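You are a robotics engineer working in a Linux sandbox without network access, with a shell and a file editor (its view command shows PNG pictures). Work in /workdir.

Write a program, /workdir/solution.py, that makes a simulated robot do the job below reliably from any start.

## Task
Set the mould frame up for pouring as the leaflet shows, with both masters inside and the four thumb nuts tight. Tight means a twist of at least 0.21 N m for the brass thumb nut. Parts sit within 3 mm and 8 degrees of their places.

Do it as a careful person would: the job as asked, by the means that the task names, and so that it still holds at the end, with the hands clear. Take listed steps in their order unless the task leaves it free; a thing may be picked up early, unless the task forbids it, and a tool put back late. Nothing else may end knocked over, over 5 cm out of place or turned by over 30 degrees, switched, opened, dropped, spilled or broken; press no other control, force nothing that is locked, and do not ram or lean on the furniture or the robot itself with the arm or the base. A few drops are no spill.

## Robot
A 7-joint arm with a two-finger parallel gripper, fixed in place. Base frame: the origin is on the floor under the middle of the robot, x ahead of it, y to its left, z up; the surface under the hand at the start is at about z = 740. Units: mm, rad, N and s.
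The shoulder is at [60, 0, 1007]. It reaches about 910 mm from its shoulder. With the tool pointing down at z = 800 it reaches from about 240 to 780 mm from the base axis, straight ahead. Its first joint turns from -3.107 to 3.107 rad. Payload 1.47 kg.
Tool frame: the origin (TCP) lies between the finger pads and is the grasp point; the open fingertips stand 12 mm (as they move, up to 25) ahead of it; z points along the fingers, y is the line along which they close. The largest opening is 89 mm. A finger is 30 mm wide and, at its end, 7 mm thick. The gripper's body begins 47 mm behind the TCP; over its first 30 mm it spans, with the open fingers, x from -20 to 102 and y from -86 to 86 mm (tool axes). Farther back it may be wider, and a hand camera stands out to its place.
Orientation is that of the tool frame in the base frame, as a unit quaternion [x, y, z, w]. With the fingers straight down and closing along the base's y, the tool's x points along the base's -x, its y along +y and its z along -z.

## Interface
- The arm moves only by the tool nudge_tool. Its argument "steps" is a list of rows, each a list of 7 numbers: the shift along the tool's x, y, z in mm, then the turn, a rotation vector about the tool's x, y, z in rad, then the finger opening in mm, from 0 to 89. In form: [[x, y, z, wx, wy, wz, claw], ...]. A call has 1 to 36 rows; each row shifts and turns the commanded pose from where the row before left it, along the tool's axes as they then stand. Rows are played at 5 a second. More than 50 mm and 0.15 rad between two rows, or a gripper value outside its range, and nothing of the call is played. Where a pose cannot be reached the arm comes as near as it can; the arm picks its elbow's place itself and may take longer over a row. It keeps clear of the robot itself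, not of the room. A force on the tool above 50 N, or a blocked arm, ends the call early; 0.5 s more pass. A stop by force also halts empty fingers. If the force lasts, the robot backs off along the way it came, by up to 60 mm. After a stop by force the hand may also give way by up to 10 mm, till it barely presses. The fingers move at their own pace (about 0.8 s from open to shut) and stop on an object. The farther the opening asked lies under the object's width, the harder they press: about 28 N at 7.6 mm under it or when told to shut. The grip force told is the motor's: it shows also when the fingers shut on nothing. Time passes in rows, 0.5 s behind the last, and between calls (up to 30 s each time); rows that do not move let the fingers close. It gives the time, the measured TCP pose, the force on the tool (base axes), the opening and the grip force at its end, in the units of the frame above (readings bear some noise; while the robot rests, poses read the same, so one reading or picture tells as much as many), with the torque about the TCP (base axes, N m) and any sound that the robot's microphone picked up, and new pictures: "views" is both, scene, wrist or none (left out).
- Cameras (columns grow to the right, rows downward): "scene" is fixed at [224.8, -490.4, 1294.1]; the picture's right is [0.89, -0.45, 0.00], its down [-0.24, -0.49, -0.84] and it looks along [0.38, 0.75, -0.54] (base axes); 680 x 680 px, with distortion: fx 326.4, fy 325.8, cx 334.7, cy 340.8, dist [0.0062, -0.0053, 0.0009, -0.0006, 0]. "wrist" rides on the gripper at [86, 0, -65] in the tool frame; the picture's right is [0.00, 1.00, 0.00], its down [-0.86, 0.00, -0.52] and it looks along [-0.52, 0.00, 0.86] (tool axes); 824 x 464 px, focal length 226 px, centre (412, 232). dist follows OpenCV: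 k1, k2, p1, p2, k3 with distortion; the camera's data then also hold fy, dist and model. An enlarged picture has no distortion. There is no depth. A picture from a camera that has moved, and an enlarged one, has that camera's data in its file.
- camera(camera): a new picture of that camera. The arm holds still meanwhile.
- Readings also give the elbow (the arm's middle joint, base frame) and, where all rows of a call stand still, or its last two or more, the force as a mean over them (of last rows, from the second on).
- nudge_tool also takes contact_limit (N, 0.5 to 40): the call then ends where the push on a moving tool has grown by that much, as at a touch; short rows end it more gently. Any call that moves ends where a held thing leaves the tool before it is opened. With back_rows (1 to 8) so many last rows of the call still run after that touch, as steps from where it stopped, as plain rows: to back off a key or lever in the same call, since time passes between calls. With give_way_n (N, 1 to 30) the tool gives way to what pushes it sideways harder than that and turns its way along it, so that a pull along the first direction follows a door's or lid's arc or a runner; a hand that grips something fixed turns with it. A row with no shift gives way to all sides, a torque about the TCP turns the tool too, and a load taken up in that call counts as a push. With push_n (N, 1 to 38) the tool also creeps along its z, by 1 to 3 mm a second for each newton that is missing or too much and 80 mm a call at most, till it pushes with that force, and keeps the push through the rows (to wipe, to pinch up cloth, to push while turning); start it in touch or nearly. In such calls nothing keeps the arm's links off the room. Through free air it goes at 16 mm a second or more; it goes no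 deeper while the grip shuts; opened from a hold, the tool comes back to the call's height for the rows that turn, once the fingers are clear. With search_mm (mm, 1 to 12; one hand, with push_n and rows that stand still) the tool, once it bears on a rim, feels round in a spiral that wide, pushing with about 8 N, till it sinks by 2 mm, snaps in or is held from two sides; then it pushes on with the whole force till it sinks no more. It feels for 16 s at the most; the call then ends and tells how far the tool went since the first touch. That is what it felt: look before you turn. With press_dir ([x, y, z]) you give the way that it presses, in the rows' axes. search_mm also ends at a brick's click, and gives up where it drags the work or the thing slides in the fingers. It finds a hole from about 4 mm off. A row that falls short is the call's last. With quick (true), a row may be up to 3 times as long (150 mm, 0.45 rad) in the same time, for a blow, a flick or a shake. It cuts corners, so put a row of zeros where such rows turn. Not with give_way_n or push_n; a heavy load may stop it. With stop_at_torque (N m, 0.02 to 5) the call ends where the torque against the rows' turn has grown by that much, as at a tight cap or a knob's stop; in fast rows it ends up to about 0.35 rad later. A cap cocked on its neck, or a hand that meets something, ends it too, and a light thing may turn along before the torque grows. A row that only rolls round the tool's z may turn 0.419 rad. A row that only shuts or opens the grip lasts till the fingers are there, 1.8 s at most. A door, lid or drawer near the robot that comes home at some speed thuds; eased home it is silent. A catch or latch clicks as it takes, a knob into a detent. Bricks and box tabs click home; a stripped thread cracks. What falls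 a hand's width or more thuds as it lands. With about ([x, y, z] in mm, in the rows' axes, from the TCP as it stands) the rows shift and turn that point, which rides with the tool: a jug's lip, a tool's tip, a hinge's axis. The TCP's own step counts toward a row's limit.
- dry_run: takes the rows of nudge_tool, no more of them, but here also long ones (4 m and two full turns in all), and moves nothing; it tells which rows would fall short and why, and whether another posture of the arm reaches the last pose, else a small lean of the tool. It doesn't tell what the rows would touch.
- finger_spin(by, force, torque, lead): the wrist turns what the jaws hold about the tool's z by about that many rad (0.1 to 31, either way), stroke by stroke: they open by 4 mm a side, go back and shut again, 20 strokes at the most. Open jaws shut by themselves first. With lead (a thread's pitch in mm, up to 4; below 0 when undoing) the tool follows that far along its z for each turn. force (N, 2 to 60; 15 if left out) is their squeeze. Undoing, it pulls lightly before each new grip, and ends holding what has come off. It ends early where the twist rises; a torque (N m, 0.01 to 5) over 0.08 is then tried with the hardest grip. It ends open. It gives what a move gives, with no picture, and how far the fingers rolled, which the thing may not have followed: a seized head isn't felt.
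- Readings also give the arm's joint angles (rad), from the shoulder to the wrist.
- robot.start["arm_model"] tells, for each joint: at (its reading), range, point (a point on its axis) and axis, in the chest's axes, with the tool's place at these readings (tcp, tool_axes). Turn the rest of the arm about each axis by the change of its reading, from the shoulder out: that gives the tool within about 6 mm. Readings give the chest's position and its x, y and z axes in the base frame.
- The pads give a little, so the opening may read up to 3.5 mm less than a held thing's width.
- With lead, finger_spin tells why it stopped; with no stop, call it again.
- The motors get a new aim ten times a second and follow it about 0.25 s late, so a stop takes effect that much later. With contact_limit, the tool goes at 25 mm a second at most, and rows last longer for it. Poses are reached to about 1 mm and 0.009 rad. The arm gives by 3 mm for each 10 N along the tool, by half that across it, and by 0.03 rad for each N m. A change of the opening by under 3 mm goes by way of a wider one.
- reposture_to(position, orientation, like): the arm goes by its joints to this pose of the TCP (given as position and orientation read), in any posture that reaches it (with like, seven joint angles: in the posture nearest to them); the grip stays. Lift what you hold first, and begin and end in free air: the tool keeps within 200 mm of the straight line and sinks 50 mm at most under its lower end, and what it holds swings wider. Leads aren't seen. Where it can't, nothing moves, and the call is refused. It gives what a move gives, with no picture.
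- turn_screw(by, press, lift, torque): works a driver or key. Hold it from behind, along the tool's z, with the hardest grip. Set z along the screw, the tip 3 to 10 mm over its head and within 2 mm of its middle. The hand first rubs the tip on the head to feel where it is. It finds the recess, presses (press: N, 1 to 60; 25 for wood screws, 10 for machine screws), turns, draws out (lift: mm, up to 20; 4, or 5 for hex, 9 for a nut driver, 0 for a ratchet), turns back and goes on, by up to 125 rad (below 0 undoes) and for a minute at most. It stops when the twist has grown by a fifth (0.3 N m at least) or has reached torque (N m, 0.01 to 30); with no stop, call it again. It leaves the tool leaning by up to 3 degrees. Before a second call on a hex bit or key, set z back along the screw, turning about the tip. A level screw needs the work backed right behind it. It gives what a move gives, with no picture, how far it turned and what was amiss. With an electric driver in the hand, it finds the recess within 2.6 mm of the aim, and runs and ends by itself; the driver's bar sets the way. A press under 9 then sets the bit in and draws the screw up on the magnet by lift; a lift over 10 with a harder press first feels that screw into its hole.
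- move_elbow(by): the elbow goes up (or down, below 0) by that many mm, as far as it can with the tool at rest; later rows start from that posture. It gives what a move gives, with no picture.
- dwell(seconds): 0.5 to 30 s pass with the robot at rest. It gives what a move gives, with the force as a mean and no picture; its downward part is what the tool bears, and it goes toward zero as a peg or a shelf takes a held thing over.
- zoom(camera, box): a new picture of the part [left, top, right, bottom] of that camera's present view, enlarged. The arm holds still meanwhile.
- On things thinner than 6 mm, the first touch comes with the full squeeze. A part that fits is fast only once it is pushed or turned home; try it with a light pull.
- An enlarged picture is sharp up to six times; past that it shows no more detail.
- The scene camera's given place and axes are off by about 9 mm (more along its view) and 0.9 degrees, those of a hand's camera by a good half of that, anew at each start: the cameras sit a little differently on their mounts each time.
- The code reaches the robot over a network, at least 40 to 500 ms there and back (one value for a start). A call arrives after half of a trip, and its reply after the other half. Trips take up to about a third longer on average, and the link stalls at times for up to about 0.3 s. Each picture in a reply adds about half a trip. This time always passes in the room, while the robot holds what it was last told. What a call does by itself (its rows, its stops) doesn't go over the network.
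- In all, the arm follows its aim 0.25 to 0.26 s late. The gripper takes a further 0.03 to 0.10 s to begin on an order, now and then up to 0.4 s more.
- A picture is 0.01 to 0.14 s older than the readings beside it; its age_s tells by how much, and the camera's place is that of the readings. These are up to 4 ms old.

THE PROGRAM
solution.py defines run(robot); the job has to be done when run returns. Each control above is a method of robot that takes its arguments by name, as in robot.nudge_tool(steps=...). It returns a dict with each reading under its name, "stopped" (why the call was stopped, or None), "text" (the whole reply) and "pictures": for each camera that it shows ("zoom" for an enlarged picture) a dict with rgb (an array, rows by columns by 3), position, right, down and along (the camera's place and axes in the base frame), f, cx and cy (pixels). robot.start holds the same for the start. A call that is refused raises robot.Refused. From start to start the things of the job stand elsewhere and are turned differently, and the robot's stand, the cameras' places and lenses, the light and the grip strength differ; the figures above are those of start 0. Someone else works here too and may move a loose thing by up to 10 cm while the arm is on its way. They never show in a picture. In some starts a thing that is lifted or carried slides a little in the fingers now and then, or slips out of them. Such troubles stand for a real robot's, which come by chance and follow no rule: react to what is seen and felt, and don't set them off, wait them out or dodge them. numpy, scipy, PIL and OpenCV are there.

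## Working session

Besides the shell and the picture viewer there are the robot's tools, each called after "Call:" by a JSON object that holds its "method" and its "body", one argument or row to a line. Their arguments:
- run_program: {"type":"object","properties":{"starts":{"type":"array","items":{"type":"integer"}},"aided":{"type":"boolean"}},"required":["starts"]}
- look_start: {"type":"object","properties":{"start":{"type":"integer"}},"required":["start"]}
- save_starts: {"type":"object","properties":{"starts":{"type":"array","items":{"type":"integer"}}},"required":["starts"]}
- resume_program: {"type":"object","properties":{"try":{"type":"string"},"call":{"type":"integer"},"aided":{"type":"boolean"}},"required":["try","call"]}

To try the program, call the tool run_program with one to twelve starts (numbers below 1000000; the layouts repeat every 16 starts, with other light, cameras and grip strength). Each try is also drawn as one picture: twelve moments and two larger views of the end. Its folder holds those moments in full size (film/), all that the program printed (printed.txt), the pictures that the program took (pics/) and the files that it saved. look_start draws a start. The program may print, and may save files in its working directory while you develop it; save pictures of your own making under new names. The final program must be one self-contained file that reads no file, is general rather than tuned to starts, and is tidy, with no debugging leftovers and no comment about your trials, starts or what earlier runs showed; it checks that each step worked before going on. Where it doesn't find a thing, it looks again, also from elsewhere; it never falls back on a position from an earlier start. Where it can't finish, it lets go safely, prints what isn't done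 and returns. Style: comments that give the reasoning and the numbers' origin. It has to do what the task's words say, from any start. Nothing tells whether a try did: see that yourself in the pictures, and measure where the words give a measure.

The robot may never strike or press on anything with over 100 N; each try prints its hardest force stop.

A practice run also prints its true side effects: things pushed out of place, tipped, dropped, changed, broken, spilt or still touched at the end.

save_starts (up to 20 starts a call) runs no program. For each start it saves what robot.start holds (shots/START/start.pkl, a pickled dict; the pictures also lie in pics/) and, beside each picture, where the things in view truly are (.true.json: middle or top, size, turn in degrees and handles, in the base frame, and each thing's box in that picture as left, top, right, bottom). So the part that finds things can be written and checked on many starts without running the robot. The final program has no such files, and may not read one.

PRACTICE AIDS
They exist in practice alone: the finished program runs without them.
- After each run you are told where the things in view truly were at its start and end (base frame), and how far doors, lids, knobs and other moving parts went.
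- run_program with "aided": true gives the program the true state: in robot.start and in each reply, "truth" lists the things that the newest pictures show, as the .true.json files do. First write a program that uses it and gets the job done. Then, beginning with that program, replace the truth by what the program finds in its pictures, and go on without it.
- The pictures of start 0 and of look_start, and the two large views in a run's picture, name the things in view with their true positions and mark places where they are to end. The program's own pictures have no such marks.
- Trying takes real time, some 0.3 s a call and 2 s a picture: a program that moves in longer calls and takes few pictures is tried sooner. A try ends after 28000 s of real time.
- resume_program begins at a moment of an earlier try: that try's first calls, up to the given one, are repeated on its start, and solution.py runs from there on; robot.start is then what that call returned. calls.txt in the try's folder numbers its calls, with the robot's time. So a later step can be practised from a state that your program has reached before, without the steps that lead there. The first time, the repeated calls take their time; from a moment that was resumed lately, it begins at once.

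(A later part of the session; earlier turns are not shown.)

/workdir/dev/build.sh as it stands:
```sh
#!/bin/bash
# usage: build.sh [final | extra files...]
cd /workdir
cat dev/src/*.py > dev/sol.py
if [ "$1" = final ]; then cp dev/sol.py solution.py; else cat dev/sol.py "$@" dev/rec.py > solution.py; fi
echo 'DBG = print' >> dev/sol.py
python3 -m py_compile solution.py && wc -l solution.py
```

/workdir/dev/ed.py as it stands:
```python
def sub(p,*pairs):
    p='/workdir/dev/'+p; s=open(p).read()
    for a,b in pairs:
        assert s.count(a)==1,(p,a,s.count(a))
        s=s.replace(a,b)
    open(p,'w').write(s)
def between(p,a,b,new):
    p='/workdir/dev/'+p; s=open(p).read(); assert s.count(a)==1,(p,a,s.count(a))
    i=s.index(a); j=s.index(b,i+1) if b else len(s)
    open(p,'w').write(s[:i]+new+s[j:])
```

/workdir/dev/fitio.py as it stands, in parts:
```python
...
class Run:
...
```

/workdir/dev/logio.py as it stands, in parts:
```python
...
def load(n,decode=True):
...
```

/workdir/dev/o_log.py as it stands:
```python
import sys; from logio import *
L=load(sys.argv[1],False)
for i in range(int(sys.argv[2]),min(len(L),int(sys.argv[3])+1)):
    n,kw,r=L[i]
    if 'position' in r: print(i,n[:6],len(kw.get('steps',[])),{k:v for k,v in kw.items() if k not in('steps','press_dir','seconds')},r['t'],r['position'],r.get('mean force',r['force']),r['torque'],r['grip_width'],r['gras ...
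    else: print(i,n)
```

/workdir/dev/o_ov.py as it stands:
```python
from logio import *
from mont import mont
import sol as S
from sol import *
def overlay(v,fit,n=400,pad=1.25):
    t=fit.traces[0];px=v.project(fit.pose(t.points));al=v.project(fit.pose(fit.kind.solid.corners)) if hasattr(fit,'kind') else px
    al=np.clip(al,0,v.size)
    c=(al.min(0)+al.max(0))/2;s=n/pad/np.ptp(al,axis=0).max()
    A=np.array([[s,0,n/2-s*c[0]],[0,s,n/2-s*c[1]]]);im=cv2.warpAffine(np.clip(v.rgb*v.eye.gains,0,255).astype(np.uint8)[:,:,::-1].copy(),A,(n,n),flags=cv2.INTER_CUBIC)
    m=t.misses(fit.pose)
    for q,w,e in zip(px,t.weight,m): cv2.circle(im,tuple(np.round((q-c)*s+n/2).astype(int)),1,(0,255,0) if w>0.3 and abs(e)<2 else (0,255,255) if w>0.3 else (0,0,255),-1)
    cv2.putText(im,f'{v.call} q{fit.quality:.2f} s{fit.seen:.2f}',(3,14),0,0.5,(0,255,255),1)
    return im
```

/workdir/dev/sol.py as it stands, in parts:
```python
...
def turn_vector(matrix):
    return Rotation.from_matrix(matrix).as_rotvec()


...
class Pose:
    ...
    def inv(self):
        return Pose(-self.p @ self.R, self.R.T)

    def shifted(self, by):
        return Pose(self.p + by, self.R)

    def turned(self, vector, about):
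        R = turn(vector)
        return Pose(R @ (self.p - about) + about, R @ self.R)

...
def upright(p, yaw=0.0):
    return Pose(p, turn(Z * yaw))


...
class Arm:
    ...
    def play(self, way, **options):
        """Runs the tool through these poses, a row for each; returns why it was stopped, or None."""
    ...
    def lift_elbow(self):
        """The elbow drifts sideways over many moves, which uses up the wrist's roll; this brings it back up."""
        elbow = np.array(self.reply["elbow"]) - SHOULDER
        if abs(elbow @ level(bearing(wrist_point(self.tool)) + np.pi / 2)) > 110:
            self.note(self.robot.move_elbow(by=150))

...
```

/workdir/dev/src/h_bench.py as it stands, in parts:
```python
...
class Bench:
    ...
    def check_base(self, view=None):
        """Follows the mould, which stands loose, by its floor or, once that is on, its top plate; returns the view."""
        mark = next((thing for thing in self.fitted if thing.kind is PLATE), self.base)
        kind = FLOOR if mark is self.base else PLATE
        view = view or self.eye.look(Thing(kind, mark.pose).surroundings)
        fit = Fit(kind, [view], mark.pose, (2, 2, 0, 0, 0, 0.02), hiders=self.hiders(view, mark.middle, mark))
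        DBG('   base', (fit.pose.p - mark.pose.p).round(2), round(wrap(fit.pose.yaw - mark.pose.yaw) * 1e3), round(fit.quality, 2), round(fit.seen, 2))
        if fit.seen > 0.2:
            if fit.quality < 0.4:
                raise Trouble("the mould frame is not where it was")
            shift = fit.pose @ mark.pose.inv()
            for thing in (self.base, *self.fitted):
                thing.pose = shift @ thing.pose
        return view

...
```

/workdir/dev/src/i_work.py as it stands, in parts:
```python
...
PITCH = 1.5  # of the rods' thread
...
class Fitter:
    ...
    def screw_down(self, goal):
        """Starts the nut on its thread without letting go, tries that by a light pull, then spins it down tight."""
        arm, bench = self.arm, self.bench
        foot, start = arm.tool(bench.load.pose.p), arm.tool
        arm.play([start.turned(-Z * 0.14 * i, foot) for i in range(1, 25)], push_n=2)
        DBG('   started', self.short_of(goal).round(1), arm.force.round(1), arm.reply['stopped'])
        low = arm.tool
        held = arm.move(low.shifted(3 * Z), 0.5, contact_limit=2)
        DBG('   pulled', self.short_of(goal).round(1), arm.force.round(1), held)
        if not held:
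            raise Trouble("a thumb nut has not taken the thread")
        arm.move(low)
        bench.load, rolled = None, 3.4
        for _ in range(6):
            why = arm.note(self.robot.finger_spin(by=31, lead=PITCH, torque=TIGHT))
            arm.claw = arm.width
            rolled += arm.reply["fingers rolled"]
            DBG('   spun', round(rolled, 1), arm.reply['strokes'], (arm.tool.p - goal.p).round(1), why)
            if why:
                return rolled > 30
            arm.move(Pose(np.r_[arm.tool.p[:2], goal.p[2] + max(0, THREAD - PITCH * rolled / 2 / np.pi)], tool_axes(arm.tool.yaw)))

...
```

View /tmp/m.png

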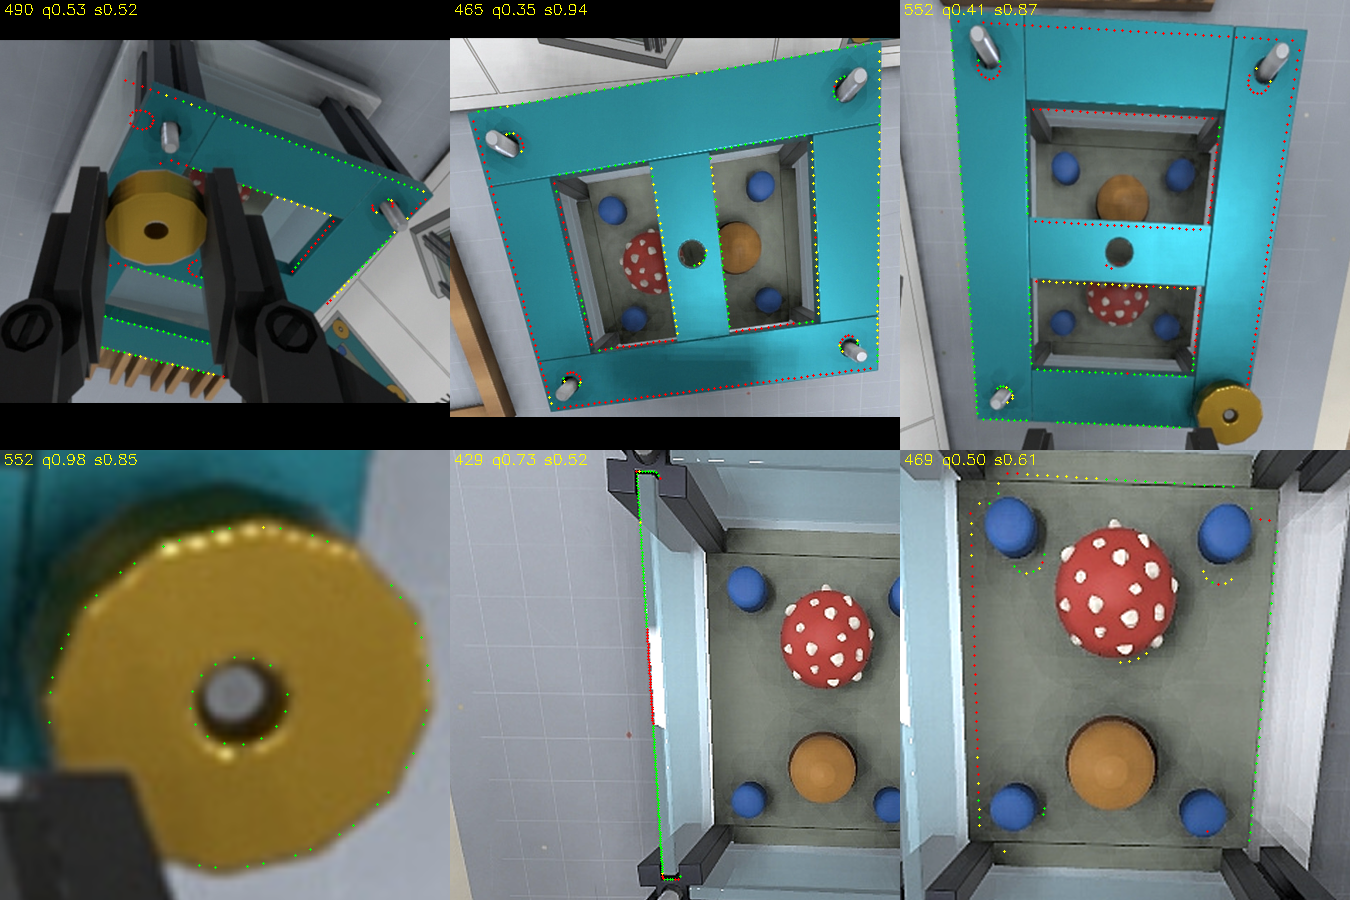

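```bash
cd /workdir/dev; python3 o_log.py 17_7 548 556; python3 o_log.py 17_3 486 492; python3 o_log.py 17_5 463 469; cat > o_tmp.py <<'EOF'
from fitio import *
for run,cs in (('17_7',(518,531,552,555)),('17_3',(472,476,490)),('17_6',(465,)),('17_5',(429,466,469))):
    R=Run(run)
    for c in cs:
        v=R.D[c]; p=R.L[c][2]['pictures']['zoom']; print(run,c,v.told.p-v.tool.p-R.eye.offset,turn_vector(v.told.R@v.tool.R.T)*1e3,v.f,v.centre,{k:p[k] for k in p if k not in('jpg','rgb','position','right','down','along','f','cx','cy')},np.round(R.L[c][1]['box'],1),cv2.imdecode(p['jpg'],1).shape, R.L[c-1][2]['joint angles'])
EOF
OMP_NUM_THREADS=1 python3 o_tmp.py
```

```text
548 finger 0 {'by': 31, 'lead': 1.5, 'torque': 0.3} 845.8 [247.4, 420.7, 854.4] [0.03, -0.03, 0.01] [0.04, 0.02, 0.01] 41.2 0.1 the twist at the wrist rose to the torque asked for 
549 nudge_ 2 {} 846.8 [247.2, 419.4, 884.5] [0.3, -0.9, -0.1] [0.02, -0.04, 0.03] 41.2 0.1  
550 nudge_ 3 {} 848.7 [276.2, 458.6, 898.1] [0.2, 0.4, -0.3] [-0.03, 0.01, 0.01] 41.2 0.0  
551 dwell 0 {} 849.8 [276.4, 458.6, 898.1] [0.17, 0.26, 0.2] [-0.03, -0.01, 0.0] 41.2 0.2  
552 zoom
553 nudge_ 2 {} 851.7 [265.6, 444.0, 897.1] [0.4, 0.3, 0.2] [0.01, 0.01, 0.01] 41.2 0.1  
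554 dwell 0 {} 852.7 [265.6, 444.0, 897.0] [0.19, 0.16, 0.27] [0.01, 0.01, 0.02] 41.2 0.0  
555 zoom
556 nudge_ 1 {} 853.6 [265.6, 444.0, 897.0] [-0.29, 0.26, -0.24] [-0.02, -0.01, 0.0] 41.2 0.0  
486 nudge_ 5 {} 586.3 [398.7, 84.1, 889.9] [0.3, 0.6, -0.2] [-0.02, 0.03, -0.04] 27.7 22.9  
487 move_e 0 {'by': 150} 587.7 [399.0, 83.9, 889.2] [-0.4, -0.5, -1.2] [-0.05, -0.03, 0.0] 27.7 23.0  
488 nudge_ 18 {} 591.8 [217.9, 358.2, 891.4] [-0.2, 0.1, 0.5] [0.01, 0.01, 0.02] 27.7 23.0  
489 dwell 0 {} 592.9 [217.9, 358.0, 891.2] [0.0, 0.01, -0.59] [-0.01, 0.01, 0.0] 27.7 22.9  
490 zoom
491 dwell 0 {} 594.1 [217.9, 358.0, 891.2] [0.1, 0.01, -0.57] [-0.01, 0.0, 0.01] 27.3 23.1  
492 zoom
463 zoom
464 nudge_ 22 {} 687.1 [375.6, 471.4, 891.7] [0.2, 0.8, -0.7] [0.0, 0.0, 0.02] 10.9 0.0  
465 dwell 0 {} 688.4 [375.5, 471.5, 891.6] [-0.13, 0.04, 0.34] [0.03, -0.02, 0.0] 10.9 0.2  
466 zoom
467 nudge_ 21 {} 693.9 [472.2, 374.0, 893.2] [0.4, 0.7, -0.2] [-0.01, 0.01, -0.03] 10.9 0.1  
468 dwell 0 {} 695.1 [472.6, 373.3, 893.3] [-0.08, -0.08, -0.06] [0.05, -0.01, 0.0] 10.9 0.1  
469 zoom
17_7 518 [-0.1   0.02 -0.01] [ 0.27 -0.87 -1.19] 353.8 [413.7 363.4] {'age_s': 0.039} [147.9   0.  673.3 295.8] (464, 824, 3) [0.674, -0.218, 0.386, 2.564, -0.002, 0.548, 0.328]
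17_7 531 [ 0.01 -0.17  0.05] [-0.2   2.06 -0.44] 575.3 [289.5  68.4] {'age_s': 0.033} [298.3 205.  621.4 386.9] (464, 824, 3) [0.637, 0.073, 0.518, 2.199, -0.044, 0.878, -1.494]
17_7 552 [ 0.06  0.11 -0.17] [ 1.    0.86 -0.52] 356.9 [410.7 366.5] {'age_s': 0.03} [152.1   0.  672.9 293.3] (464, 824, 3) [0.864, 0.284, 0.394, 1.901, -0.374, 1.112, 2.203]
17_7 555 [ 0.12  0.17 -0.03] [-0.32  0.47 -0.69] 359.6 [426.4 369.3] {'age_s': 0.047} [144.2   0.  661.1 291.1] (464, 824, 3) [0.833, 0.195, 0.426, 2.03, -0.384, 1.021, 1.976]
17_3 472 [-0.14 -0.22  0.06] [ 0.43 -0.27 -0.42] 354.9 [411.  364.5] {'age_s': 0.09} [150.5   0.  674.1 294.9] (464, 824, 3) [-1.395, 0.574, 2.4, 2.733, -0.719, 0.738, 0.85]
17_3 476 [ 0.2  -0.05 -0.14] [0.93 1.16 1.31] 358.9 [425.4 368.6] {'age_s': 0.086} [144.3   0.  662.2 291.6] (464, 824, 3) [-1.398, 0.038, 2.639, 2.313, -0.33, 0.942, 1.991]
17_3 490 [-0.06  0.02 -0.1 ] [ 0.13 -0.78  1.66] 562.4 [298.7  80.3] {'age_s': 0.086} [292.  199.6 622.5 385.7] (464, 824, 3) [-1.408, 0.188, 2.573, 2.445, -0.129, 0.857, -1.405]
17_6 465 [ 0.01  0.21 -0.04] [ 0.89  1.05 -1.21] 430.2 [429.8 395.4] {'age_s': 0.029} [186.4  24.4 618.4 267.7] (464, 824, 3) [0.031, -0.562, -0.148, 2.848, -0.124, 0.606, 0.075]
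17_5 429 [0.23 0.1  0.01] [-2.96 -0.74 -0.92] 353.0 [412.7 362.6] {'age_s': 0.023} [148.    0.  674.5 296.4] (464, 824, 3) [0.958, 0.401, -0.356, 1.765, 0.431, 1.077, -1.958]
17_5 466 [-0.16  0.02  0.12] [-0.62 -0.17 -0.5 ] 355.3 [414.6 364.9] {'age_s': 0.044} [148.4   0.  671.6 294.6] (464, 824, 3) [1.829, 0.62, -0.939, 1.716, 0.279, 1.058, 1.485]
17_5 469 [ 0.01 -0.13 -0.1 ] [-0.37 -0.7  -1.27] 356.0 [410.9 365.6] {'age_s': 0.045} [151.3   0.  673.4 294. ] (464, 824, 3) [0.922, 0.401, -0.321, 1.756, 0.421, 1.086, -1.951]
```

```bash
cd /workdir/dev; python3 o_log.py 17_7 536 547;  python3 o_log.py 17_3 460 468; python3 - <<'EOF'
from ed import *
sub('src/h_bench.py',('''            shift = fit.pose @ mark.pose.inv()
            for thing in (self.base, *self.fitted):
                thing.pose = shift @ thing.pose
''','''            shift = fit.pose @ mark.pose.inv()
            for thing in (self.base, *self.fitted):
                thing.pose = upright(shift.p, shift.yaw) @ thing.pose
'''))
EOF
cd ..; grep -h -E 'SLID|TROUBLE' runs/017_*/out.txt | grep -v 'mould frame\|no top' | cut -c1-150; grep -h touch runs/017_*/out.txt | awk '{print $3}' | sort -n | uniq -c | tr '\n' ';'
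```

```text
536 nudge_ 1 {} 689.2 [245.1, 422.1, 868.7] [0.1, -1.3, 0.2] [0.01, 0.02, 0.03] 27.6 23.0  
537 nudge_ 1 {} 690.0 [246.4, 422.5, 868.2] [0.4, -0.5, -1.3] [0.02, 0.01, -0.01] 27.6 22.8  
538 nudge_ 1 {} 690.8 [246.9, 421.7, 868.3] [1.0, -0.2, -0.2] [-0.02, 0.03, 0.01] 27.6 22.8  
539 nudge_ 6 {'contact_limit': 3} 692.4 [246.9, 423.1, 865.3] [-1.2, -0.3, -1.1] [-0.03, -0.02, 0.03] 27.6 22.7 stopped in row 5: the force on the tool changed by as much a 
540 nudge_ 3 {'push_n': 2.5} 693.6 [246.0, 422.2, 863.5] [2.2, -1.2, 3.2] [-0.08, -0.06, 0.0] 27.3 22.3  
541 nudge_ 24 {'push_n': 2} 699.0 [248.8, 420.1, 858.9] [0.0, -1.8, 3.1] [-0.04, 0.02, 0.0] 27.3 22.2  
542 nudge_ 6 {'contact_limit': 2} 700.4 [248.8, 420.1, 858.9] [1.1, -0.2, 0.0] [0.01, 0.01, -0.07] 27.3 22.4 stopped in row 4: the force on the tool changed by as much a 
543 nudge_ 1 {} 701.2 [248.8, 420.1, 859.0] [0.5, 1.1, -0.5] [0.0, 0.03, -0.03] 27.3 22.7  
544 finger 0 {'by': 31, 'lead': 1.5, 'torque': 0.3} 760.9 [247.6, 421.4, 856.8] [-0.21, 0.02, 0.28] [0.05, -0.02, 0.0] 41.2 0.1  
545 nudge_ 1 {} 761.6 [247.6, 421.2, 859.0] [0.1, 1.2, 0.0] [0.02, -0.03, 0.01] 41.2 0.0  
546 finger 0 {'by': 31, 'lead': 1.5, 'torque': 0.3} 820.8 [247.5, 421.4, 857.2] [-0.07, -0.24, 0.1] [-0.01, 0.02, -0.01] 41.2 0.0  
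547 nudge_ 1 {} 821.7 [247.5, 421.6, 854.5] [-0.4, 0.2, 0.0] [0.04, -0.01, 0.01] 41.2 0.1  
460 nudge_ 1 {} 556.4 [300.6, 344.9, 862.0] [-0.2, 0.0, -2.2] [0.01, -0.03, 0.0] 24.1 23.7  
461 nudge_ 1 {} 557.2 [301.6, 344.5, 862.5] [0.3, -0.2, -2.3] [0.0, -0.01, -0.01] 24.1 23.4  
462 nudge_ 1 {} 557.9 [301.3, 345.0, 861.6] [0.6, 0.0, -2.7] [-0.03, -0.01, -0.01] 24.1 24.0  
463 nudge_ 6 {'contact_limit': 3} 559.7 [302.0, 344.5, 854.2] [0.1, 0.2, -3.0] [0.0, 0.0, 0.06] 24.1 24.1  
464 nudge_ 4 {'contact_limit': 8} 561.4 [301.2, 345.3, 842.4] [0.4, -0.3, -3.1] [-0.02, 0.02, 0.01] 24.1 23.8 stopped in row 4: the force on the tool changed by as much a 
465 nudge_ 3 {'contact_limit': 8} 562.6 [301.1, 345.3, 842.4] [-0.4, -0.2, -3.1] [0.0, -0.01, -0.01] 24.1 23.2 stopped in row 3: the force on the tool changed by as much a 
466 nudge_ 3 {'contact_limit': 8} 563.9 [301.6, 344.8, 842.4] [-0.1, -0.1, -3.5] [0.02, 0.0, -0.04] 24.1 23.8 stopped in row 3: the force on the tool changed by as much a 
467 nudge_ 3 {'contact_limit': 8} 565.1 [302.0, 344.3, 841.1] [-1.4, 0.9, 2.5] [0.24, 0.21, 0.0] 24.1 23.4  
468 nudge_ 1 {} 566.7 [302.2, 344.3, 841.3] [0.08, -0.2, -0.66] [-0.04, 0.01, 0.0] 29.9 0.2  
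 500 TROUBLE a thumb nut has not taken the thread | None 27.3
 442 TROUBLE a long wall does not sit in its place | None 4.9
 469 TROUBLE a long wall does not sit in its place | None 10.9
  97 TROUBLE a blue key is not where it was | None 27.5
     36 0;     11 1;      7 2;      6 3;      1 11;
```

```bash
cd /workdir/dev; python3 - <<'EOF'
from ed import *
sub('src/i_work.py',('''        arm.play([start.turned(-Z * 0.14 * i, foot) for i in range(1, 25)], push_n=2)
''','''        arm.play([start.turned(-Z * a, foot).shifted(-Z * (0.6 + a * PITCH / 2 / np.pi)) for a in 0.14 * np.arange(1, 25)])
'''))
from logio import *
for r in ('17_3','17_5','17_6','17_7','16_0','16_2'):
    L=load(r,False); J=np.array([e[2]['joint angles'] for e in L if 'joint angles' in e[2]]); print(r,J.min(0),J.max(0),sum(e[0]=='move_elbow' for e in L),[ (i,e[2]['stopped'][:70]) for i,e in enumerate(L) if e[2].get('stopped') and 'as was asked' not in e[2]['stopped']])
EOF
cd ..; dev/build.sh
```

```text
17_3 [-2.4  -0.85 -1.04  1.41 -0.86  0.24 -2.69] [2.14 0.77 2.74 2.91 0.53 1.65 2.8 ] 5 []
17_5 [ 0.26 -0.54 -1.19  0.59 -0.7   0.22 -2.78] [1.83 1.34 0.78 2.48 0.78 1.49 2.69] 1 []
17_6 [-1.28 -0.93 -0.97  1.66 -0.78  0.27 -2.86] [0.91 0.68 1.31 3.   0.59 1.52 2.71] 3 []
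17_7 [-0.39 -0.54 -0.45  0.72 -1.04  0.02 -2.79] [1.5  1.16 1.72 2.69 1.7  1.62 2.78] 1 [(548, 'the twist at the wrist rose to the torque asked for')]
16_0 [-0.45 -0.68 -0.76  0.96 -0.71  0.29 -2.64] [1.32 1.04 1.17 2.88 0.61 1.54 2.74] 1 []
16_2 [-1.41 -1.18 -1.15  1.23 -0.76  0.29 -2.78] [1.44 0.97 1.53 2.99 0.69 1.59 2.75] 9 [(387, 'stopped in row 3: the held thing left the tool; the commanded pose is ')]
1522 solution.py
```

Call:
{"method": "run_program", "body": {
  "starts": [8,9,10,11]
}}

```text
start 8: the program ran to its end; ended at 1858 s after 727 calls; force stops 0; side effects: none; picture: runs/018_start8/film.png
truly, at the start (base frame, mm): mould frame base middle [403.0, 357.0, 788.0], turned -37.0 degrees; toadstool master middle [381.0, 171.0, 762.0], turned -94.0 degrees; acorn master middle [552.0, 43.0, 762.0], turned 2.0 degrees; blue register key middle [564.0, 137.0, 751.0], turned -43.0 degrees; blue register key middle [429.0, 204.0, 751.0], turned 102.0 degrees; blue register key middle [660.0, 288.0, 751.0], turned 54.0 degrees; blue register key middle [591.0, 117.0, 751.0], turned -7.0 degrees; slotted corner post middle [187.0, 388.0, 770.0], turned -28.0 degrees; slotted corner post middle [77.0, 502.0, 770.0], turned 71.0 degrees; slotted corner post middle [135.0, 559.0, 770.0], turned -170.0 degrees; slotted corner post middle [144.0, 455.0, 770.0], turned -100.0 degrees; short acrylic wall middle [504.0, 193.0, 778.0], turned -48.0 degrees; short acrylic wall middle [531.0, 218.0, 778.0], turned -48.0 degrees; long acrylic wall middle [559.0, 243.0, 778.0], turned -48.0 degrees; long acrylic wall middle [586.0, 268.0, 778.0], turned -48.0 degrees; teal top plate middle [268.0, 516.0, 758.0], turned -51.0 degrees
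truly, at the end (base frame, mm): mould frame base middle [402.0, 357.0, 788.0], turned -37.0 degrees; toadstool master middle [384.0, 370.0, 779.0], turned -1.0 degrees; acorn master middle [422.0, 342.0, 779.0], turned 46.0 degrees; blue register key middle [388.0, 405.0, 768.0], turned 82.0 degrees; blue register key middle [353.0, 357.0, 768.0], turned 105.0 degrees; blue register key middle [452.0, 357.0, 768.0], turned 116.0 degrees; blue register key middle [416.0, 309.0, 768.0], turned 98.0 degrees; slotted corner post middle [320.0, 355.0, 787.0], turned -39.0 degrees; slotted corner post middle [425.0, 277.0, 787.0], turned 54.0 degrees; slotted corner post middle [484.0, 358.0, 787.0], turned 51.0 degrees; slotted corner post middle [380.0, 436.0, 787.0], turned -125.0 degrees; short acrylic wall middle [350.0, 396.0, 787.0], turned 54.0 degrees; short acrylic wall middle [455.0, 318.0, 787.0], turned 54.0 degrees; long acrylic wall middle [373.0, 316.0, 787.0], turned -37.0 degrees; long acrylic wall middle [433.0, 397.0, 787.0], turned -37.0 degrees; teal top plate middle [403.0, 357.0, 821.0], turned -37.0 degrees

start 9: the program ran to its end; ended at 905 s after 574 calls; force stops 0; side effects: frame nut is still touched; picture: runs/018_start9/film.png
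truly, at the start (base frame, mm): mould frame base middle [382.0, 281.0, 788.0], turned -36.0 degrees; toadstool master middle [396.0, 80.0, 762.0], turned 82.0 degrees; acorn master middle [568.0, 50.0, 762.0], turned -42.0 degrees; blue register key middle [277.0, 209.0, 751.0], turned -138.0 degrees; blue register key middle [511.0, -20.0, 751.0], turned -92.0 degrees; blue register key middle [298.0, 147.0, 751.0], turned -66.0 degrees; blue register key middle [431.0, 45.0, 751.0], turned -172.0 degrees; slotted corner post middle [107.0, 391.0, 770.0], turned 21.0 degrees; slotted corner post middle [117.0, 474.0, 770.0], turned -143.0 degrees; slotted corner post middle [141.0, 363.0, 770.0], turned -29.0 degrees; slotted corner post middle [346.0, 633.0, 770.0], turned 103.0 degrees; short acrylic wall middle [498.0, 128.0, 778.0], turned -45.0 degrees; short acrylic wall middle [524.0, 154.0, 778.0], turned -45.0 degrees; long acrylic wall middle [550.0, 180.0, 778.0], turned -45.0 degrees; long acrylic wall middle [576.0, 206.0, 778.0], turned -45.0 degrees; teal top plate middle [241.0, 425.0, 758.0], turned -36.0 degrees
truly, at the end (base frame, mm): mould frame base middle [381.0, 281.0, 788.0], turned -37.0 degrees; toadstool master middle [364.0, 294.0, 779.0], turned 46.0 degrees; acorn master middle [400.0, 267.0, 779.0], turned 22.0 degrees; blue register key middle [331.0, 280.0, 768.0], turned -131.0 degrees; blue register key middle [430.0, 281.0, 768.0], turned 12.0 degrees; blue register key middle [395.0, 233.0, 768.0], turned -59.0 degrees; slotted corner post middle [358.0, 360.0, 787.0], turned -38.0 degrees; slotted corner post middle [403.0, 201.0, 787.0], turned -126.0 degrees; slotted corner post middle [298.0, 280.0, 787.0], turned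 -127.0 degrees; slotted corner post middle [463.0, 282.0, 787.0], turned -36.0 degrees; short acrylic wall middle [328.0, 320.0, 787.0], turned 53.0 degrees; short acrylic wall middle [433.0, 242.0, 787.0], turned 53.0 degrees; long acrylic wall middle [351.0, 240.0, 787.0], turned -37.0 degrees; long acrylic wall middle [410.0, 320.0, 787.0], turned -37.0 degrees; teal top plate middle [381.0, 281.0, 821.0], turned -37.0 degrees; orange pouring cone middle [63.0, 431.0, 765.0], turned 89.0 degrees
File "solution.py", line 992, in route
    raise Trouble("there is no clear way for the hand")
<run_path>.Trouble: there is no clear way for the hand

start 10: the program ran to its end; ended at 695 s after 523 calls; force stops 0; side effects: frame nut is still touched; picture: runs/018_start10/film.png
truly, at the start (base frame, mm): mould frame base middle [367.0, 357.0, 788.0], turned -44.0 degrees; toadstool master middle [117.0, 352.0, 762.0], turned -117.0 degrees; acorn master middle [279.0, 265.0, 762.0], turned 124.0 degrees; blue register key middle [532.0, 95.0, 751.0], turned -116.0 degrees; blue register key middle [685.0, 291.0, 751.0], turned 134.0 degrees; blue register key middle [688.0, 175.0, 751.0], turned 168.0 degrees; blue register key middle [685.0, 118.0, 751.0], turned -17.0 degrees; slotted corner post middle [202.0, 273.0, 770.0], turned -154.0 degrees; slotted corner post middle [188.0, 625.0, 770.0], turned -59.0 degrees; slotted corner post middle [342.0, 186.0, 770.0], turned -55.0 degrees; slotted corner post middle [119.0, 431.0, 770.0], turned -168.0 degrees; short acrylic wall middle [456.0, 169.0, 778.0], turned -39.0 degrees; short acrylic wall middle [480.0, 198.0, 778.0], turned -39.0 degrees; long acrylic wall middle [503.0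, 227.0, 778.0], turned -39.0 degrees; long acrylic wall middle [526.0, 255.0, 778.0], turned -39.0 degrees; teal top plate middle [215.0, 491.0, 758.0], turned -50.0 degrees
truly, at the end (base frame, mm): mould frame base middle [367.0, 358.0, 788.0], turned -44.0 degrees; toadstool master middle [352.0, 372.0, 779.0], turned 138.0 degrees; acorn master middle [385.0, 342.0, 779.0], turned 121.0 degrees; blue register key middle [318.0, 364.0, 768.0], turned -77.0 degrees; blue register key middle [417.0, 351.0, 768.0], turned -180.0 degrees; blue register key middle [375.0, 309.0, 768.0], turned -144.0 degrees; blue register key middle [359.0, 407.0, 768.0], turned 50.0 degrees; slotted corner post middle [286.0, 368.0, 787.0], turned -134.0 degrees; slotted corner post middle [448.0, 348.0, 787.0], turned -43.0 degrees; slotted corner post middle [355.0, 439.0, 787.0], turned 45.0 degrees; slotted corner post middle [379.0, 277.0, 787.0], turned 134.0 degrees; short acrylic wall middle [321.0, 403.0, 787.0], turned 46.0 degrees; short acrylic wall middle [414.0, 313.0, 787.0], turned 46.0 degrees; long acrylic wall middle [332.0, 322.0, 787.0], turned 136.0 degrees; long acrylic wall middle [401.0, 393.0, 787.0], turned 136.0 degrees; teal top plate middle [368.0, 358.0, 821.0], turned -44.0 degrees
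tion.py", line 1427, in screw_down
    raise Trouble("a thumb nut has not taken the thread")
<run_path>.Trouble: a thumb nut has not taken the thread

start 11: the program ran to its end; ended at 221 s after 188 calls; force stops 0; side effects: none; picture: runs/018_start11/film.png
truly, at the start (base frame, mm): mould frame base middle [443.0, 262.0, 788.0], turned -45.0 degrees; toadstool master middle [202.0, 294.0, 762.0], turned 41.0 degrees; acorn master middle [264.0, 230.0, 762.0], turned -125.0 degrees; blue register key middle [302.0, 267.0, 751.0], turned -128.0 degrees; blue register key middle [718.0, 70.0, 751.0], turned 157.0 degrees; blue register key middle [324.0, 146.0, 751.0], turned -36.0 degrees; blue register key middle [494.0, -25.0, 751.0], turned -24.0 degrees; slotted corner post middle [156.0, 325.0, 770.0], turned 147.0 degrees; slotted corner post middle [178.0, 444.0, 770.0], turned -116.0 degrees; slotted corner post middle [177.0, 382.0, 770.0], turned 121.0 degrees; slotted corner post middle [409.0, 104.0, 770.0], turned 18.0 degrees; short acrylic wall middle [513.0, 36.0, 778.0], turned -54.0 degrees; short acrylic wall middle [543.0, 58.0, 778.0], turned -54.0 degrees; long acrylic wall middle [573.0, 80.0, 778.0], turned -54.0 degrees; long acrylic wall middle [603.0, 101.0, 778.0], turned -54.0 degrees; teal top plate middle [305.0, 410.0, 758.0], turned -42.0 degrees
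truly, at the end (base frame, mm): mould frame base middle [443.0, 262.0, 788.0], turned -45.0 degrees; toadstool master middle [202.0, 294.0, 762.0], turned 41.0 degrees; acorn master middle [264.0, 230.0, 762.0], turned -125.0 degrees; blue register key middle [436.0, 312.0, 768.0], turned -82.0 degrees; blue register key middle [619.0, 174.0, 751.0], turned 161.0 degrees; blue register key middle [394.0, 269.0, 768.0], turned -39.0 degrees; blue register key middle [450.0, 213.0, 768.0], turned 1.0 degrees; slotted corner post middle [156.0, 325.0, 770.0], turned 147.0 degrees; slotted corner post middle [178.0, 444.0, 770.0], turned -116.0 degrees; slotted corner post middle [177.0, 382.0, 770.0], turned 121.0 degrees; slotted corner post middle [409.0, 104.0, 770.0], turned 18.0 degrees; short acrylic wall middle [513.0, 36.0, 778.0], turned -54.0 degrees; short acrylic wall middle [543.0, 58.0, 778.0], turned -54.0 degrees; long acrylic wall middle [573.0, 80.0, 778.0], turned -54.0 degrees; long acrylic wall middle [603.0, 101.0, 778.0], turned -54.0 degrees; teal top plate middle [305.0, 410.0, 758.0], turned -42.0 degrees
ped"])
<run_path>.Trouble: the arm was stopped on its way: stopped in row 1: the held thing left the tool; the commanded pose is now the measured one
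```

```bash
cd /workdir; cat > dev/tr.sh <<'EOF'
#!/bin/bash
# tr.sh run start [before] [maxlines]
d=$(printf "/workdir/runs/%03d_start%d" $1 $2)
echo "== $2"; grep -E '^ *[0-9]+ ' $d/out.txt | grep -v -E '^ *[0-9]* (state|rack)' | grep -B${3:-4} -E 'TROUBLE|SLID' | sed 's/; the commanded.*| stopped.* \([0-9.]*\)$/ \1/' | head -${4:-40} | cut -c1-170
EOF
chmod +x dev/tr.sh; dev/tr.sh 18 8; grep -E '^ *[5-7][0-9][0-9] ' runs/018_start8/out.txt | sed -n '/thumb nut/,$p' | cut -c1-110; dev/tr.sh 18 9 14; dev/tr.sh 18 10 8 30; dev/tr.sh 18 11 4; tail -22 runs/018_start11/out.txt | grep survey
```

```text
== 8
 474    rod [-1.41 -0.18  0.  ] 0.98 1.0
 478    touch 0 [ 0.1  0.4 10.5]
 479    started [ 0.2  0.3 10. ] [ 0.  -0.4 -0.2] None
 480    pulled [ 0.3  0.5 12.8] [-0.3  1.2 -0.6] None
 480 TROUBLE a thumb nut has not taken the thread | None 27.5
--
 486    rod [-1.45 -0.15  0.  ] 0.98 1.0
 489    touch 0 [-0.1  0.2  8.5]
 490    started [0.1 0.1 7.8] [ 0.  -1.3  0. ] None
 491    pulled [ 0.3  0.3 10.8] [ 0.4 -0.6 -0.6] None
 491 TROUBLE a thumb nut has not taken the thread | None 27.5
--
 497    rod [-1.45 -0.21  0.  ] 0.98 1.0
 503    touch 0 [ 0.1  0.6 11.2]
 504    started [0.2 0.4 9.5] [ 2.1 -2.4 -0.7] None
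 505    pulled [-0.   0.9 13. ] [-1.1 -0.5 -0.6] None
 505 TROUBLE a thumb nut has not taken the thread | None 27.1
--
 541    rod [-1.03 -0.07  0.  ] 1.0 1.0
 545    touch 0 [-0.   0.2  9. ]
 546    started [-0.3  0.2  8.4] [ 0.  -0.1 -1.8] None
 547    pulled [-0.3  0.2 11.1] [ 0.5  0.4 -0.3] None
 547 TROUBLE a thumb nut has not taken the thread | None 27.2
--
 553    rod [-1.06 -0.02  0.  ] 1.0 1.0
 557    touch 0 [0.1 0.2 8.7]
 558    started [-0.4  0.2  8.4] [-0.3  0.2  0.3] None
 559    pulled [-0.   0.7 11.6] [ 0.6 -0.5 -0.8] None
 559 TROUBLE a thumb nut has not taken the thread | None 27.2
--
 612    rod [-1.32 -0.03  0.  ] 0.95 1.0
 615    touch 0 [ 0.3  0.6 10.9]
 616    started [-0.6  0.6  9.6] [0.4 0.6 0.2] None
 617    pulled [ 1.   1.1 13.4] [ 0.7 -0.6 -0.5] None
 617 TROUBLE a thumb nut has not taken the thread | None 27.0
--
 623    rod [-1.5  -0.13  0.  ] 0.95 1.0
 629    touch 0 [ 0.1 -0.4  8.2]
 630    started [-0.3 -0.1  7.7] [0.4 0.9 0.4] None
 631    pulled [-0.3 -0.1 10.7] [ 0.4 -0.1 -0.7] None
 505 TROUBLE a thumb nut has not taken the thread | None 27.1
 509    base [0.32 0.02 0.  ] 0 0.89 0.65
 511    hold [0.22 0.03 0.15] [-0.05  0.01  0.53] -11.0 0.81 0.91 
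 511    rod [-1.43 -0.19  0.  ] 0.97 1.0
 515    touch 0 [0.1 0.  7.9]
 516    started [ 0.  -0.2  6.1] [ 2.7 -0.6 -3.9] None
 517    pulled [ 0.  -0.3  6.1] [ 0.3 -1.8 -0.2] stopped in row 2: the force on the tool changed by as much as
 519    spun 20.0 6 [-0.  -0.8  4.5] None
 521    spun 35.7 6 [-0.2 -0.8  3.4] None
 523    spun 38.0 4 [-0.3 -0.7  2.1] the twist at the wrist rose to the torque asked for
 527    base [-0.57 -0.29  0.  ] 2 0.95 0.87
 527    sits [-0.38 -0.06  1.95] 0.96 0.78
 527 state 16 t 1024.2
 531 thumb nut [697. 243. 740.] seen [0.6 0.4 0. ] 0.82 1.0 tilt 0 gap 21.4
 534    width 27.5 [0.  0.4 0. ] [-0.4 -0.4  0.1] 22.4
 539    base [-0.14 -0.01  0.  ] -3 0.92 0.67
 541    hold [ 0.06 -0.04  0.05] [-0.13 -0.06  0.23] 0.0 0.88 0.9 
 541    rod [-1.03 -0.07  0.  ] 1.0 1.0
 545    touch 0 [-0.   0.2  9. ]
 546    started [-0.3  0.2  8.4] [ 0.  -0.1 -1.8] None
 547    pulled [-0.3  0.2 11.1] [ 0.5  0.4 -0.3] None
 547 TROUBLE a thumb nut has not taken the thread | None 27.2
 551    base [-0.13  0.08  0.  ] 1 0.96 0.68
 553    hold [ 0.39 -0.05  0.1 ] [-0.04 -0.09  0.5 ] 2.0 0.91 0.95 
 553    rod [-1.06 -0.02  0.  ] 1.0 1.0
 557    touch 0 [0.1 0.2 8.7]
 558    started [-0.4  0.2  8.4] [-0.3  0.2  0.3] None
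 559    pulled [-0.   0.7 11.6] [ 0.6 -0.5 -0.8] None
 559 TROUBLE a thumb nut has not taken the thread | None 27.2
 563    base [-0.06  0.02  0.  ] 3 0.94 0.67
 565    hold [ 0.01 -0.01  0.03] [-0.11 -0.02  0.15] -0.0 0.89 0.96 
 565    rod [-1.09 -0.04  0.  ] 1.0 1.0
 568    touch 0 [ 0.3 -0.3  6.3]
 569    started [-0.1  0.2  5.9] [ 0.3 -0.9 -3. ] None
 570    pulled [-0.   0.1  5.9] [ 0.2 -0.4 -1.3] stopped in row 4: the force on the tool changed by as much as
 572    spun 20.3 6 [-0.5 -0.3  2.5] None
 574    spun 36.0 6 [-0.7 -0.8  2.3] None
 576    spun 40.8 7 [-0.4  0.8  0.5] the twist at the wrist rose to the torque asked for
 580    base [0.11 0.24 0.  ] -2 0.95 0.76
 580    sits [-0.65 -0.2  -0.1 ] 0.98 1.0
 580 state 17 t 1297.9
 584 thumb nut [737. 288. 740.] seen [1.  1.1 0. ] 0.89 1.0 tilt 12 gap 8.3
 588    width 27.7 [-0.  -0.  -0.3] [-0.5 -0.4  0.1] 23.5
 593    hold [ 0.26 -0.13  0.09] [-0.26 -0.16  0.41] 7.0 0.92 0.97 
 596    set down [ 68.  480.1 740.1] True
 602 thumb nut [ 68. 480. 740.] seen [0.  0.3 0. ] 0.89 1.0 tilt 0 gap 25.0
 605    width 27.0 [-0.1  0.1 -0. ] [-0.3 -0.2  0.5] 23.8
 610    base [ 0.08 -0.35  0.  ] 1 0.91 0.57
 612    hold [ 0.27 -0.03  0.09] [-0.19 -0.04  0.48] 5.0 0.89 0.91 
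 612    rod [-1.32 -0.03  0.  ] 0.95 1.0
 615    touch 0 [ 0.3  0.6 10.9]
 616    started [-0.6  0.6  9.6] [0.4 0.6 0.2] None
 617    pulled [ 1.   1.1 13.4] [ 0.7 -0.6 -0.5] None
 617 TROUBLE a thumb nut has not taken the thread | None 27.0
 621    base [0.08 0.19 0.  ] -1 0.89 0.59
 623    hold [-0.04 -0.01  0.03] [-0.25 -0.02  0.21] 2.0 0.89 0.91 
 623    rod [-1.5  -0.13  0.  ] 0.95 1.0
 629    touch 0 [ 0.1 -0.4  8.2]
 630    started [-0.3 -0.1  7.7] [0.4 0.9 0.4] None
 631    pulled [-0.3 -0.1 10.7] [ 0.4 -0.1 -0.7] None
 631 TROUBLE a thumb nut has not taken the thread | None 27.0
 635    base [0.02 0.01 0.  ] 2 0.91 0.59
 637    hold [ 0.04 -0.02  0.08] [-0.24 -0.02  0.37] -3.0 0.91 0.91 
 637    rod [-1.41 -0.11  0.  ] 0.97 1.0
 640    touch 0 [0.2 0.  8. ]
 641    started [-0.1  0.4  6. ] [ 0.5 -0.4 -2.7] None
 642    pulled [-0.1  0.4  6. ] [-0.7 -0.8 -1.1] stopped in row 2: the force on the tool changed by as much as
 644    spun 20.2 6 [-0.5 -0.1  3.3] None
 646    spun 35.9 6 [-0.7 -0.6  3.2] None
 648    spun 38.2 3 [-0.3  0.1  2.1] the twist at the wrist rose to the torque asked for
 652    base [-0.1   0.49  0.  ] 5 0.96 0.77
 652    sits [-1.07 -0.38  0.85] 0.97 1.0
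 652 state 18 t 1576.2
 656 thumb nut [767. 215. 740.] seen [0.4 0.5 0. ] 0.53 1.0 tilt 12 gap 25.0
 660    width 27.6 [0.2 0.  0. ] [-0.1 -0.2  0.1] 22.8
 665    hold [ 0.22 -0.15  0.05] [-0.23 -0.18  0.55] -14.0 0.67 0.66 
 668    set down [ 67.9 479.7 740.1] True
 674 thumb nut [ 68. 480. 740.] seen [0.1 0.1 0. ] 0.85 1.0 tilt 0 gap 25.0
 678    width 28.3 [ 0.2 -0.2 -0. ] [ 0.1 -0.7  0.7] 23.1
 683    base [-0.17  0.11  0.  ] 0 0.97 0.62
 685    hold [ 0.25 -0.12  0.07] [-0.19 -0.14  0.44] 5.0 0.88 0.95 
 685    rod [-1.24 -0.29  0.  ] 1.0 1.0
 691    touch 0 [ 0.6 -0.6  8. ]
 692    started [ 0.4 -0.1  8.1] [-3.   2.3 -0.4] None
 693    pulled [ 0.5 -0.3  8.5] [-0.7  1.2 -0.1] stopped in row 3: the force on the tool changed by as much as
 695    spun 20.3 6 [-0.4  0.   5.6] None
 697    spun 36.0 6 [-0.9 -0.9  3.1] None
 699    spun 42.4 5 [-0.2 -0.1  0.5] the twist at the wrist rose to the torque asked for
 703    base [-0.04 -0.32  0.  ] 0 0.96 0.71
 703    sits [-1.07 -0.13  1.12] 0.93 1.0
 703 state 19 t 1820.7
 707 funnel [186. 619. 740.] seen [ 0.6 -1.4  0. ] 0.42 1.0 tilt 0 gap 25.0
 709    width 38.4 [-0.1 -0.5  0.9] [0.4 0.5 0.3] 22.6
 714    base [-0.18 -0.18  0.  ] -2 0.76 0.64
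 716    hold [-0.51 -0.05 -0.04] [ 0.75  0.02 -2.16] -1.0 0.37 0.62 SLID
 721    touch 0 [ 0.1 -0.9 14.9]
 722    down [-0.2 -0.8  0.8] [-2. -3.  1.] False tool [-0.8  0.3]
 727    base [0.21 0.31 0.  ] 2 0.94 0.62
 727    sits [ -0.07  -0.08 -11.49] 1.0 1.0
 727 state 20 t 1856.7
== 9
  63 survey lacks ['funnel'] 22
  84 survey lacks [] 23
  88 blue key [297. 146. 740.] seen [0. 0. 0.] 0.0 1.0 tilt 0 gap 25.0
  88 TROUBLE a blue key is not where it was | None 27.4
--
 203    down [ 0.1 -0.3  1. ] [-0.  0. -0.] False tool [-0.3  0.2]
 208    base [0.17 0.25 0.  ] -1 0.97 0.82
 208    sits [0.16 0.05 0.28] 0.96 0.87
 212 blue key [511. -20. 740.] seen [-0.4  1.1  0. ] 1.0 1.0 tilt 0 gap 24.2
 216    width 13.4 [0.  0.  0.1] [ 0.6 -0.5  0.6] 18.1
 221    base [-0.38 -0.34  0.  ] 1 0.98 0.66
 223    hold [0.53 0.02 0.22] [-0.01  0.03  0.7 ] 7.0 1.0 0.98 
 229    touch 2 [0.4 0.1 7.3] [-0.7 -0.   6.2] [-0.1 -0.1  3.1]
 230    down [-0.4  0.1  0.7] [-2. -2.  1.] False tool [-0.2 -0.3]
 235    base [0.46 0.25 0.  ] -1 0.99 0.79
 235    sits [-0.01 -0.13 -0.67] 1.0 0.54
 239 acorn master [567.  50. 740.] seen [-0.5  0.1  0. ] 0.82 1.0 tilt 0 gap 25.0
 243    width 24.5 [-0.1 -0.1 -0.1] [ 0.3  0.1 -0.5] 18.8
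 248    base [-0.23 -0.21  0.  ] 1 1.0 0.74
 250    hold [0.33 0.04 0.18] [-0.04  0.04  0.66] 2.0 0.81 0.96 SLID
--
 306    down [-0.2 -0.2  0.5] [ 0. -1. -0.] False tool [-0.3 -0. ]
 311    base [-0.36  0.33  0.  ] 2 0.99 0.68
 311    sits [-0.57  0.32 -1.12] 0.87 0.66
 315 corner post [107. 390. 740.] seen [ 0.3 -0.   0. ] 0.98 1.0 tilt 0 gap 19.2
 319    width 22.2 [-0.2 -0.2  0.3] [-0.3 -0.7 -0.7] 19.1
 324    base [ 0.3  -0.51  0.  ] 1 0.99 0.44
 326    hold [ 0.35  0.   -0.01] [ 0.43  0.   -0.14] 0.0 1.0 1.0 
 330    touch 0 [ 0.3 -0.5 76.6]
 331    down [0.  0.2 0.6] [-1.  1. -1.] False tool [ 0.2 -0.1]
 336    base [0.09 0.48 0.  ] -1 0.99 0.67
 336    sits [ 0.17  0.61 -1.25] 0.93 0.7
 340 corner post [117. 474. 740.] seen [-0.  0.  0.] 0.97 1.0 tilt 0 gap 25.0
 343    width 21.8 [ 0.1 -0.3 -0. ] [-0.3 -0.3  0.4] 19.4
 348    base [-0.26  0.43  0.  ] 0 0.96 0.57
 350    hold [-0.19  0.02 -0.12] [ 0.47  0.03 -1.22] -1.0 0.74 0.99 SLID
 355    touch 0 [ 0.1 -0.4 76. ]
 356    down [-0.2 -0.7  0.7] [-2. -3.  0.] False tool [-0.7  0.2]
 361    base [ 0.01 -0.42  0.  ] 1 0.99 0.67
 361    sits [ 0.34 -0.42 -1.7 ] 0.87 0.6
== 10
 202    hold [ 0.19 -0.06  0.08] [ 0.05 -0.07  0.31] -5.0 0.86 0.84 
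 207    touch 1 [-0.4  0.1  7.1] [-0.1 -0.1  4.6]
 208    down [-0.2  0.2  0.7] [-0. -1. -0.] False tool [-0.  -0.3]
 213    base [0.36 0.24 0.  ] -1 0.99 0.74
 213    sits [ 0.19  0.35 -1.26] 0.94 1.0
 217 toadstool master [117. 352. 740.] seen [0. 0. 0.] 0.57 1.0 tilt 0 gap 25.0
 219    width 31.6 [-0.2 -0.1  0.2] [-0.6  0.3  0.1] 26.9
 224    base [ 0.07 -0.13  0.  ] 2 0.91 0.7
 226    hold [ 0.4  -0.06  0.17] [-0.3  -0.07  1.23] -2.0 0.58 0.73 SLID
--
 465 thumb nut [349. 106. 740.] seen [-1.3  0.6  0. ] 0.77 1.0 tilt 0 gap 25.0
 469    width 27.8 [-0.1 -0.1  0.4] [ 0.1 -0.7  0.4] 23.8
 474    base [ 0.09 -0.31  0.  ] -2 0.86 0.53
 476    hold [ 0.44 -0.05  0.15] [-0.32 -0.11  0.81] 1.0 0.78 0.88 
 476    rod [-0.47 -0.26  0.  ] 0.98 1.0
 482    touch 0 [ 1.  -0.1 10.7]
 483    started [ 0.1  0.7 10.1] [ 0.  -1.1  0. ] None
 484    pulled [ 0.6  1.5 13.3] [ 0.4  1.1 -0.6] None
 484 TROUBLE a thumb nut has not taken the thread | None 27.8
 488    base [0.1  0.11 0.  ] -1 0.84 0.57
 490    hold [-0.04 -0.    0.06] [-0.35 -0.03  0.34] -1.0 0.81 0.84 
 490    rod [-0.45 -0.33  0.  ] 1.0 1.0
 496    touch 0 [ 0.6 -0.6 10. ]
 497    started [-0.9 -0.   9.6] [-0.6  1.1 -0.4] None
 498    pulled [-0.7 -0.1 12.7] [-1.3  0.  -0.6] None
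 498 TROUBLE a thumb nut has not taken the thread | None 27.8
 502    base [ 0.   -0.07  0.  ] 1 0.86 0.54
 504    hold [-0.03  0.01  0.05] [-0.42 -0.04  0.38] -0.0 0.79 0.88 
 504    rod [-0.51 -0.34  0.  ] 0.98 1.0
 510    touch 0 [ 0.6 -0.1 10.6]
== 11
 176    base [ 0.37 -0.29  0.  ] 0 0.99 0.84
 176    sits [-0.03  0.06 -0.39] 1.0 0.5
 180 blue key [719.  69. 740.] seen [-2.   0.3  0. ] 1.0 1.0 tilt 0 gap 25.0
 184    width 13.5 [ 0.1 -0.   0. ] [ 0.   0.7 -0.2] 17.7
 187 TROUBLE the arm was stopped on its way: stopped in row 7: the held thing left the tool 5.1
    bench.survey()
  File "solution.py", line 1169, in survey
```

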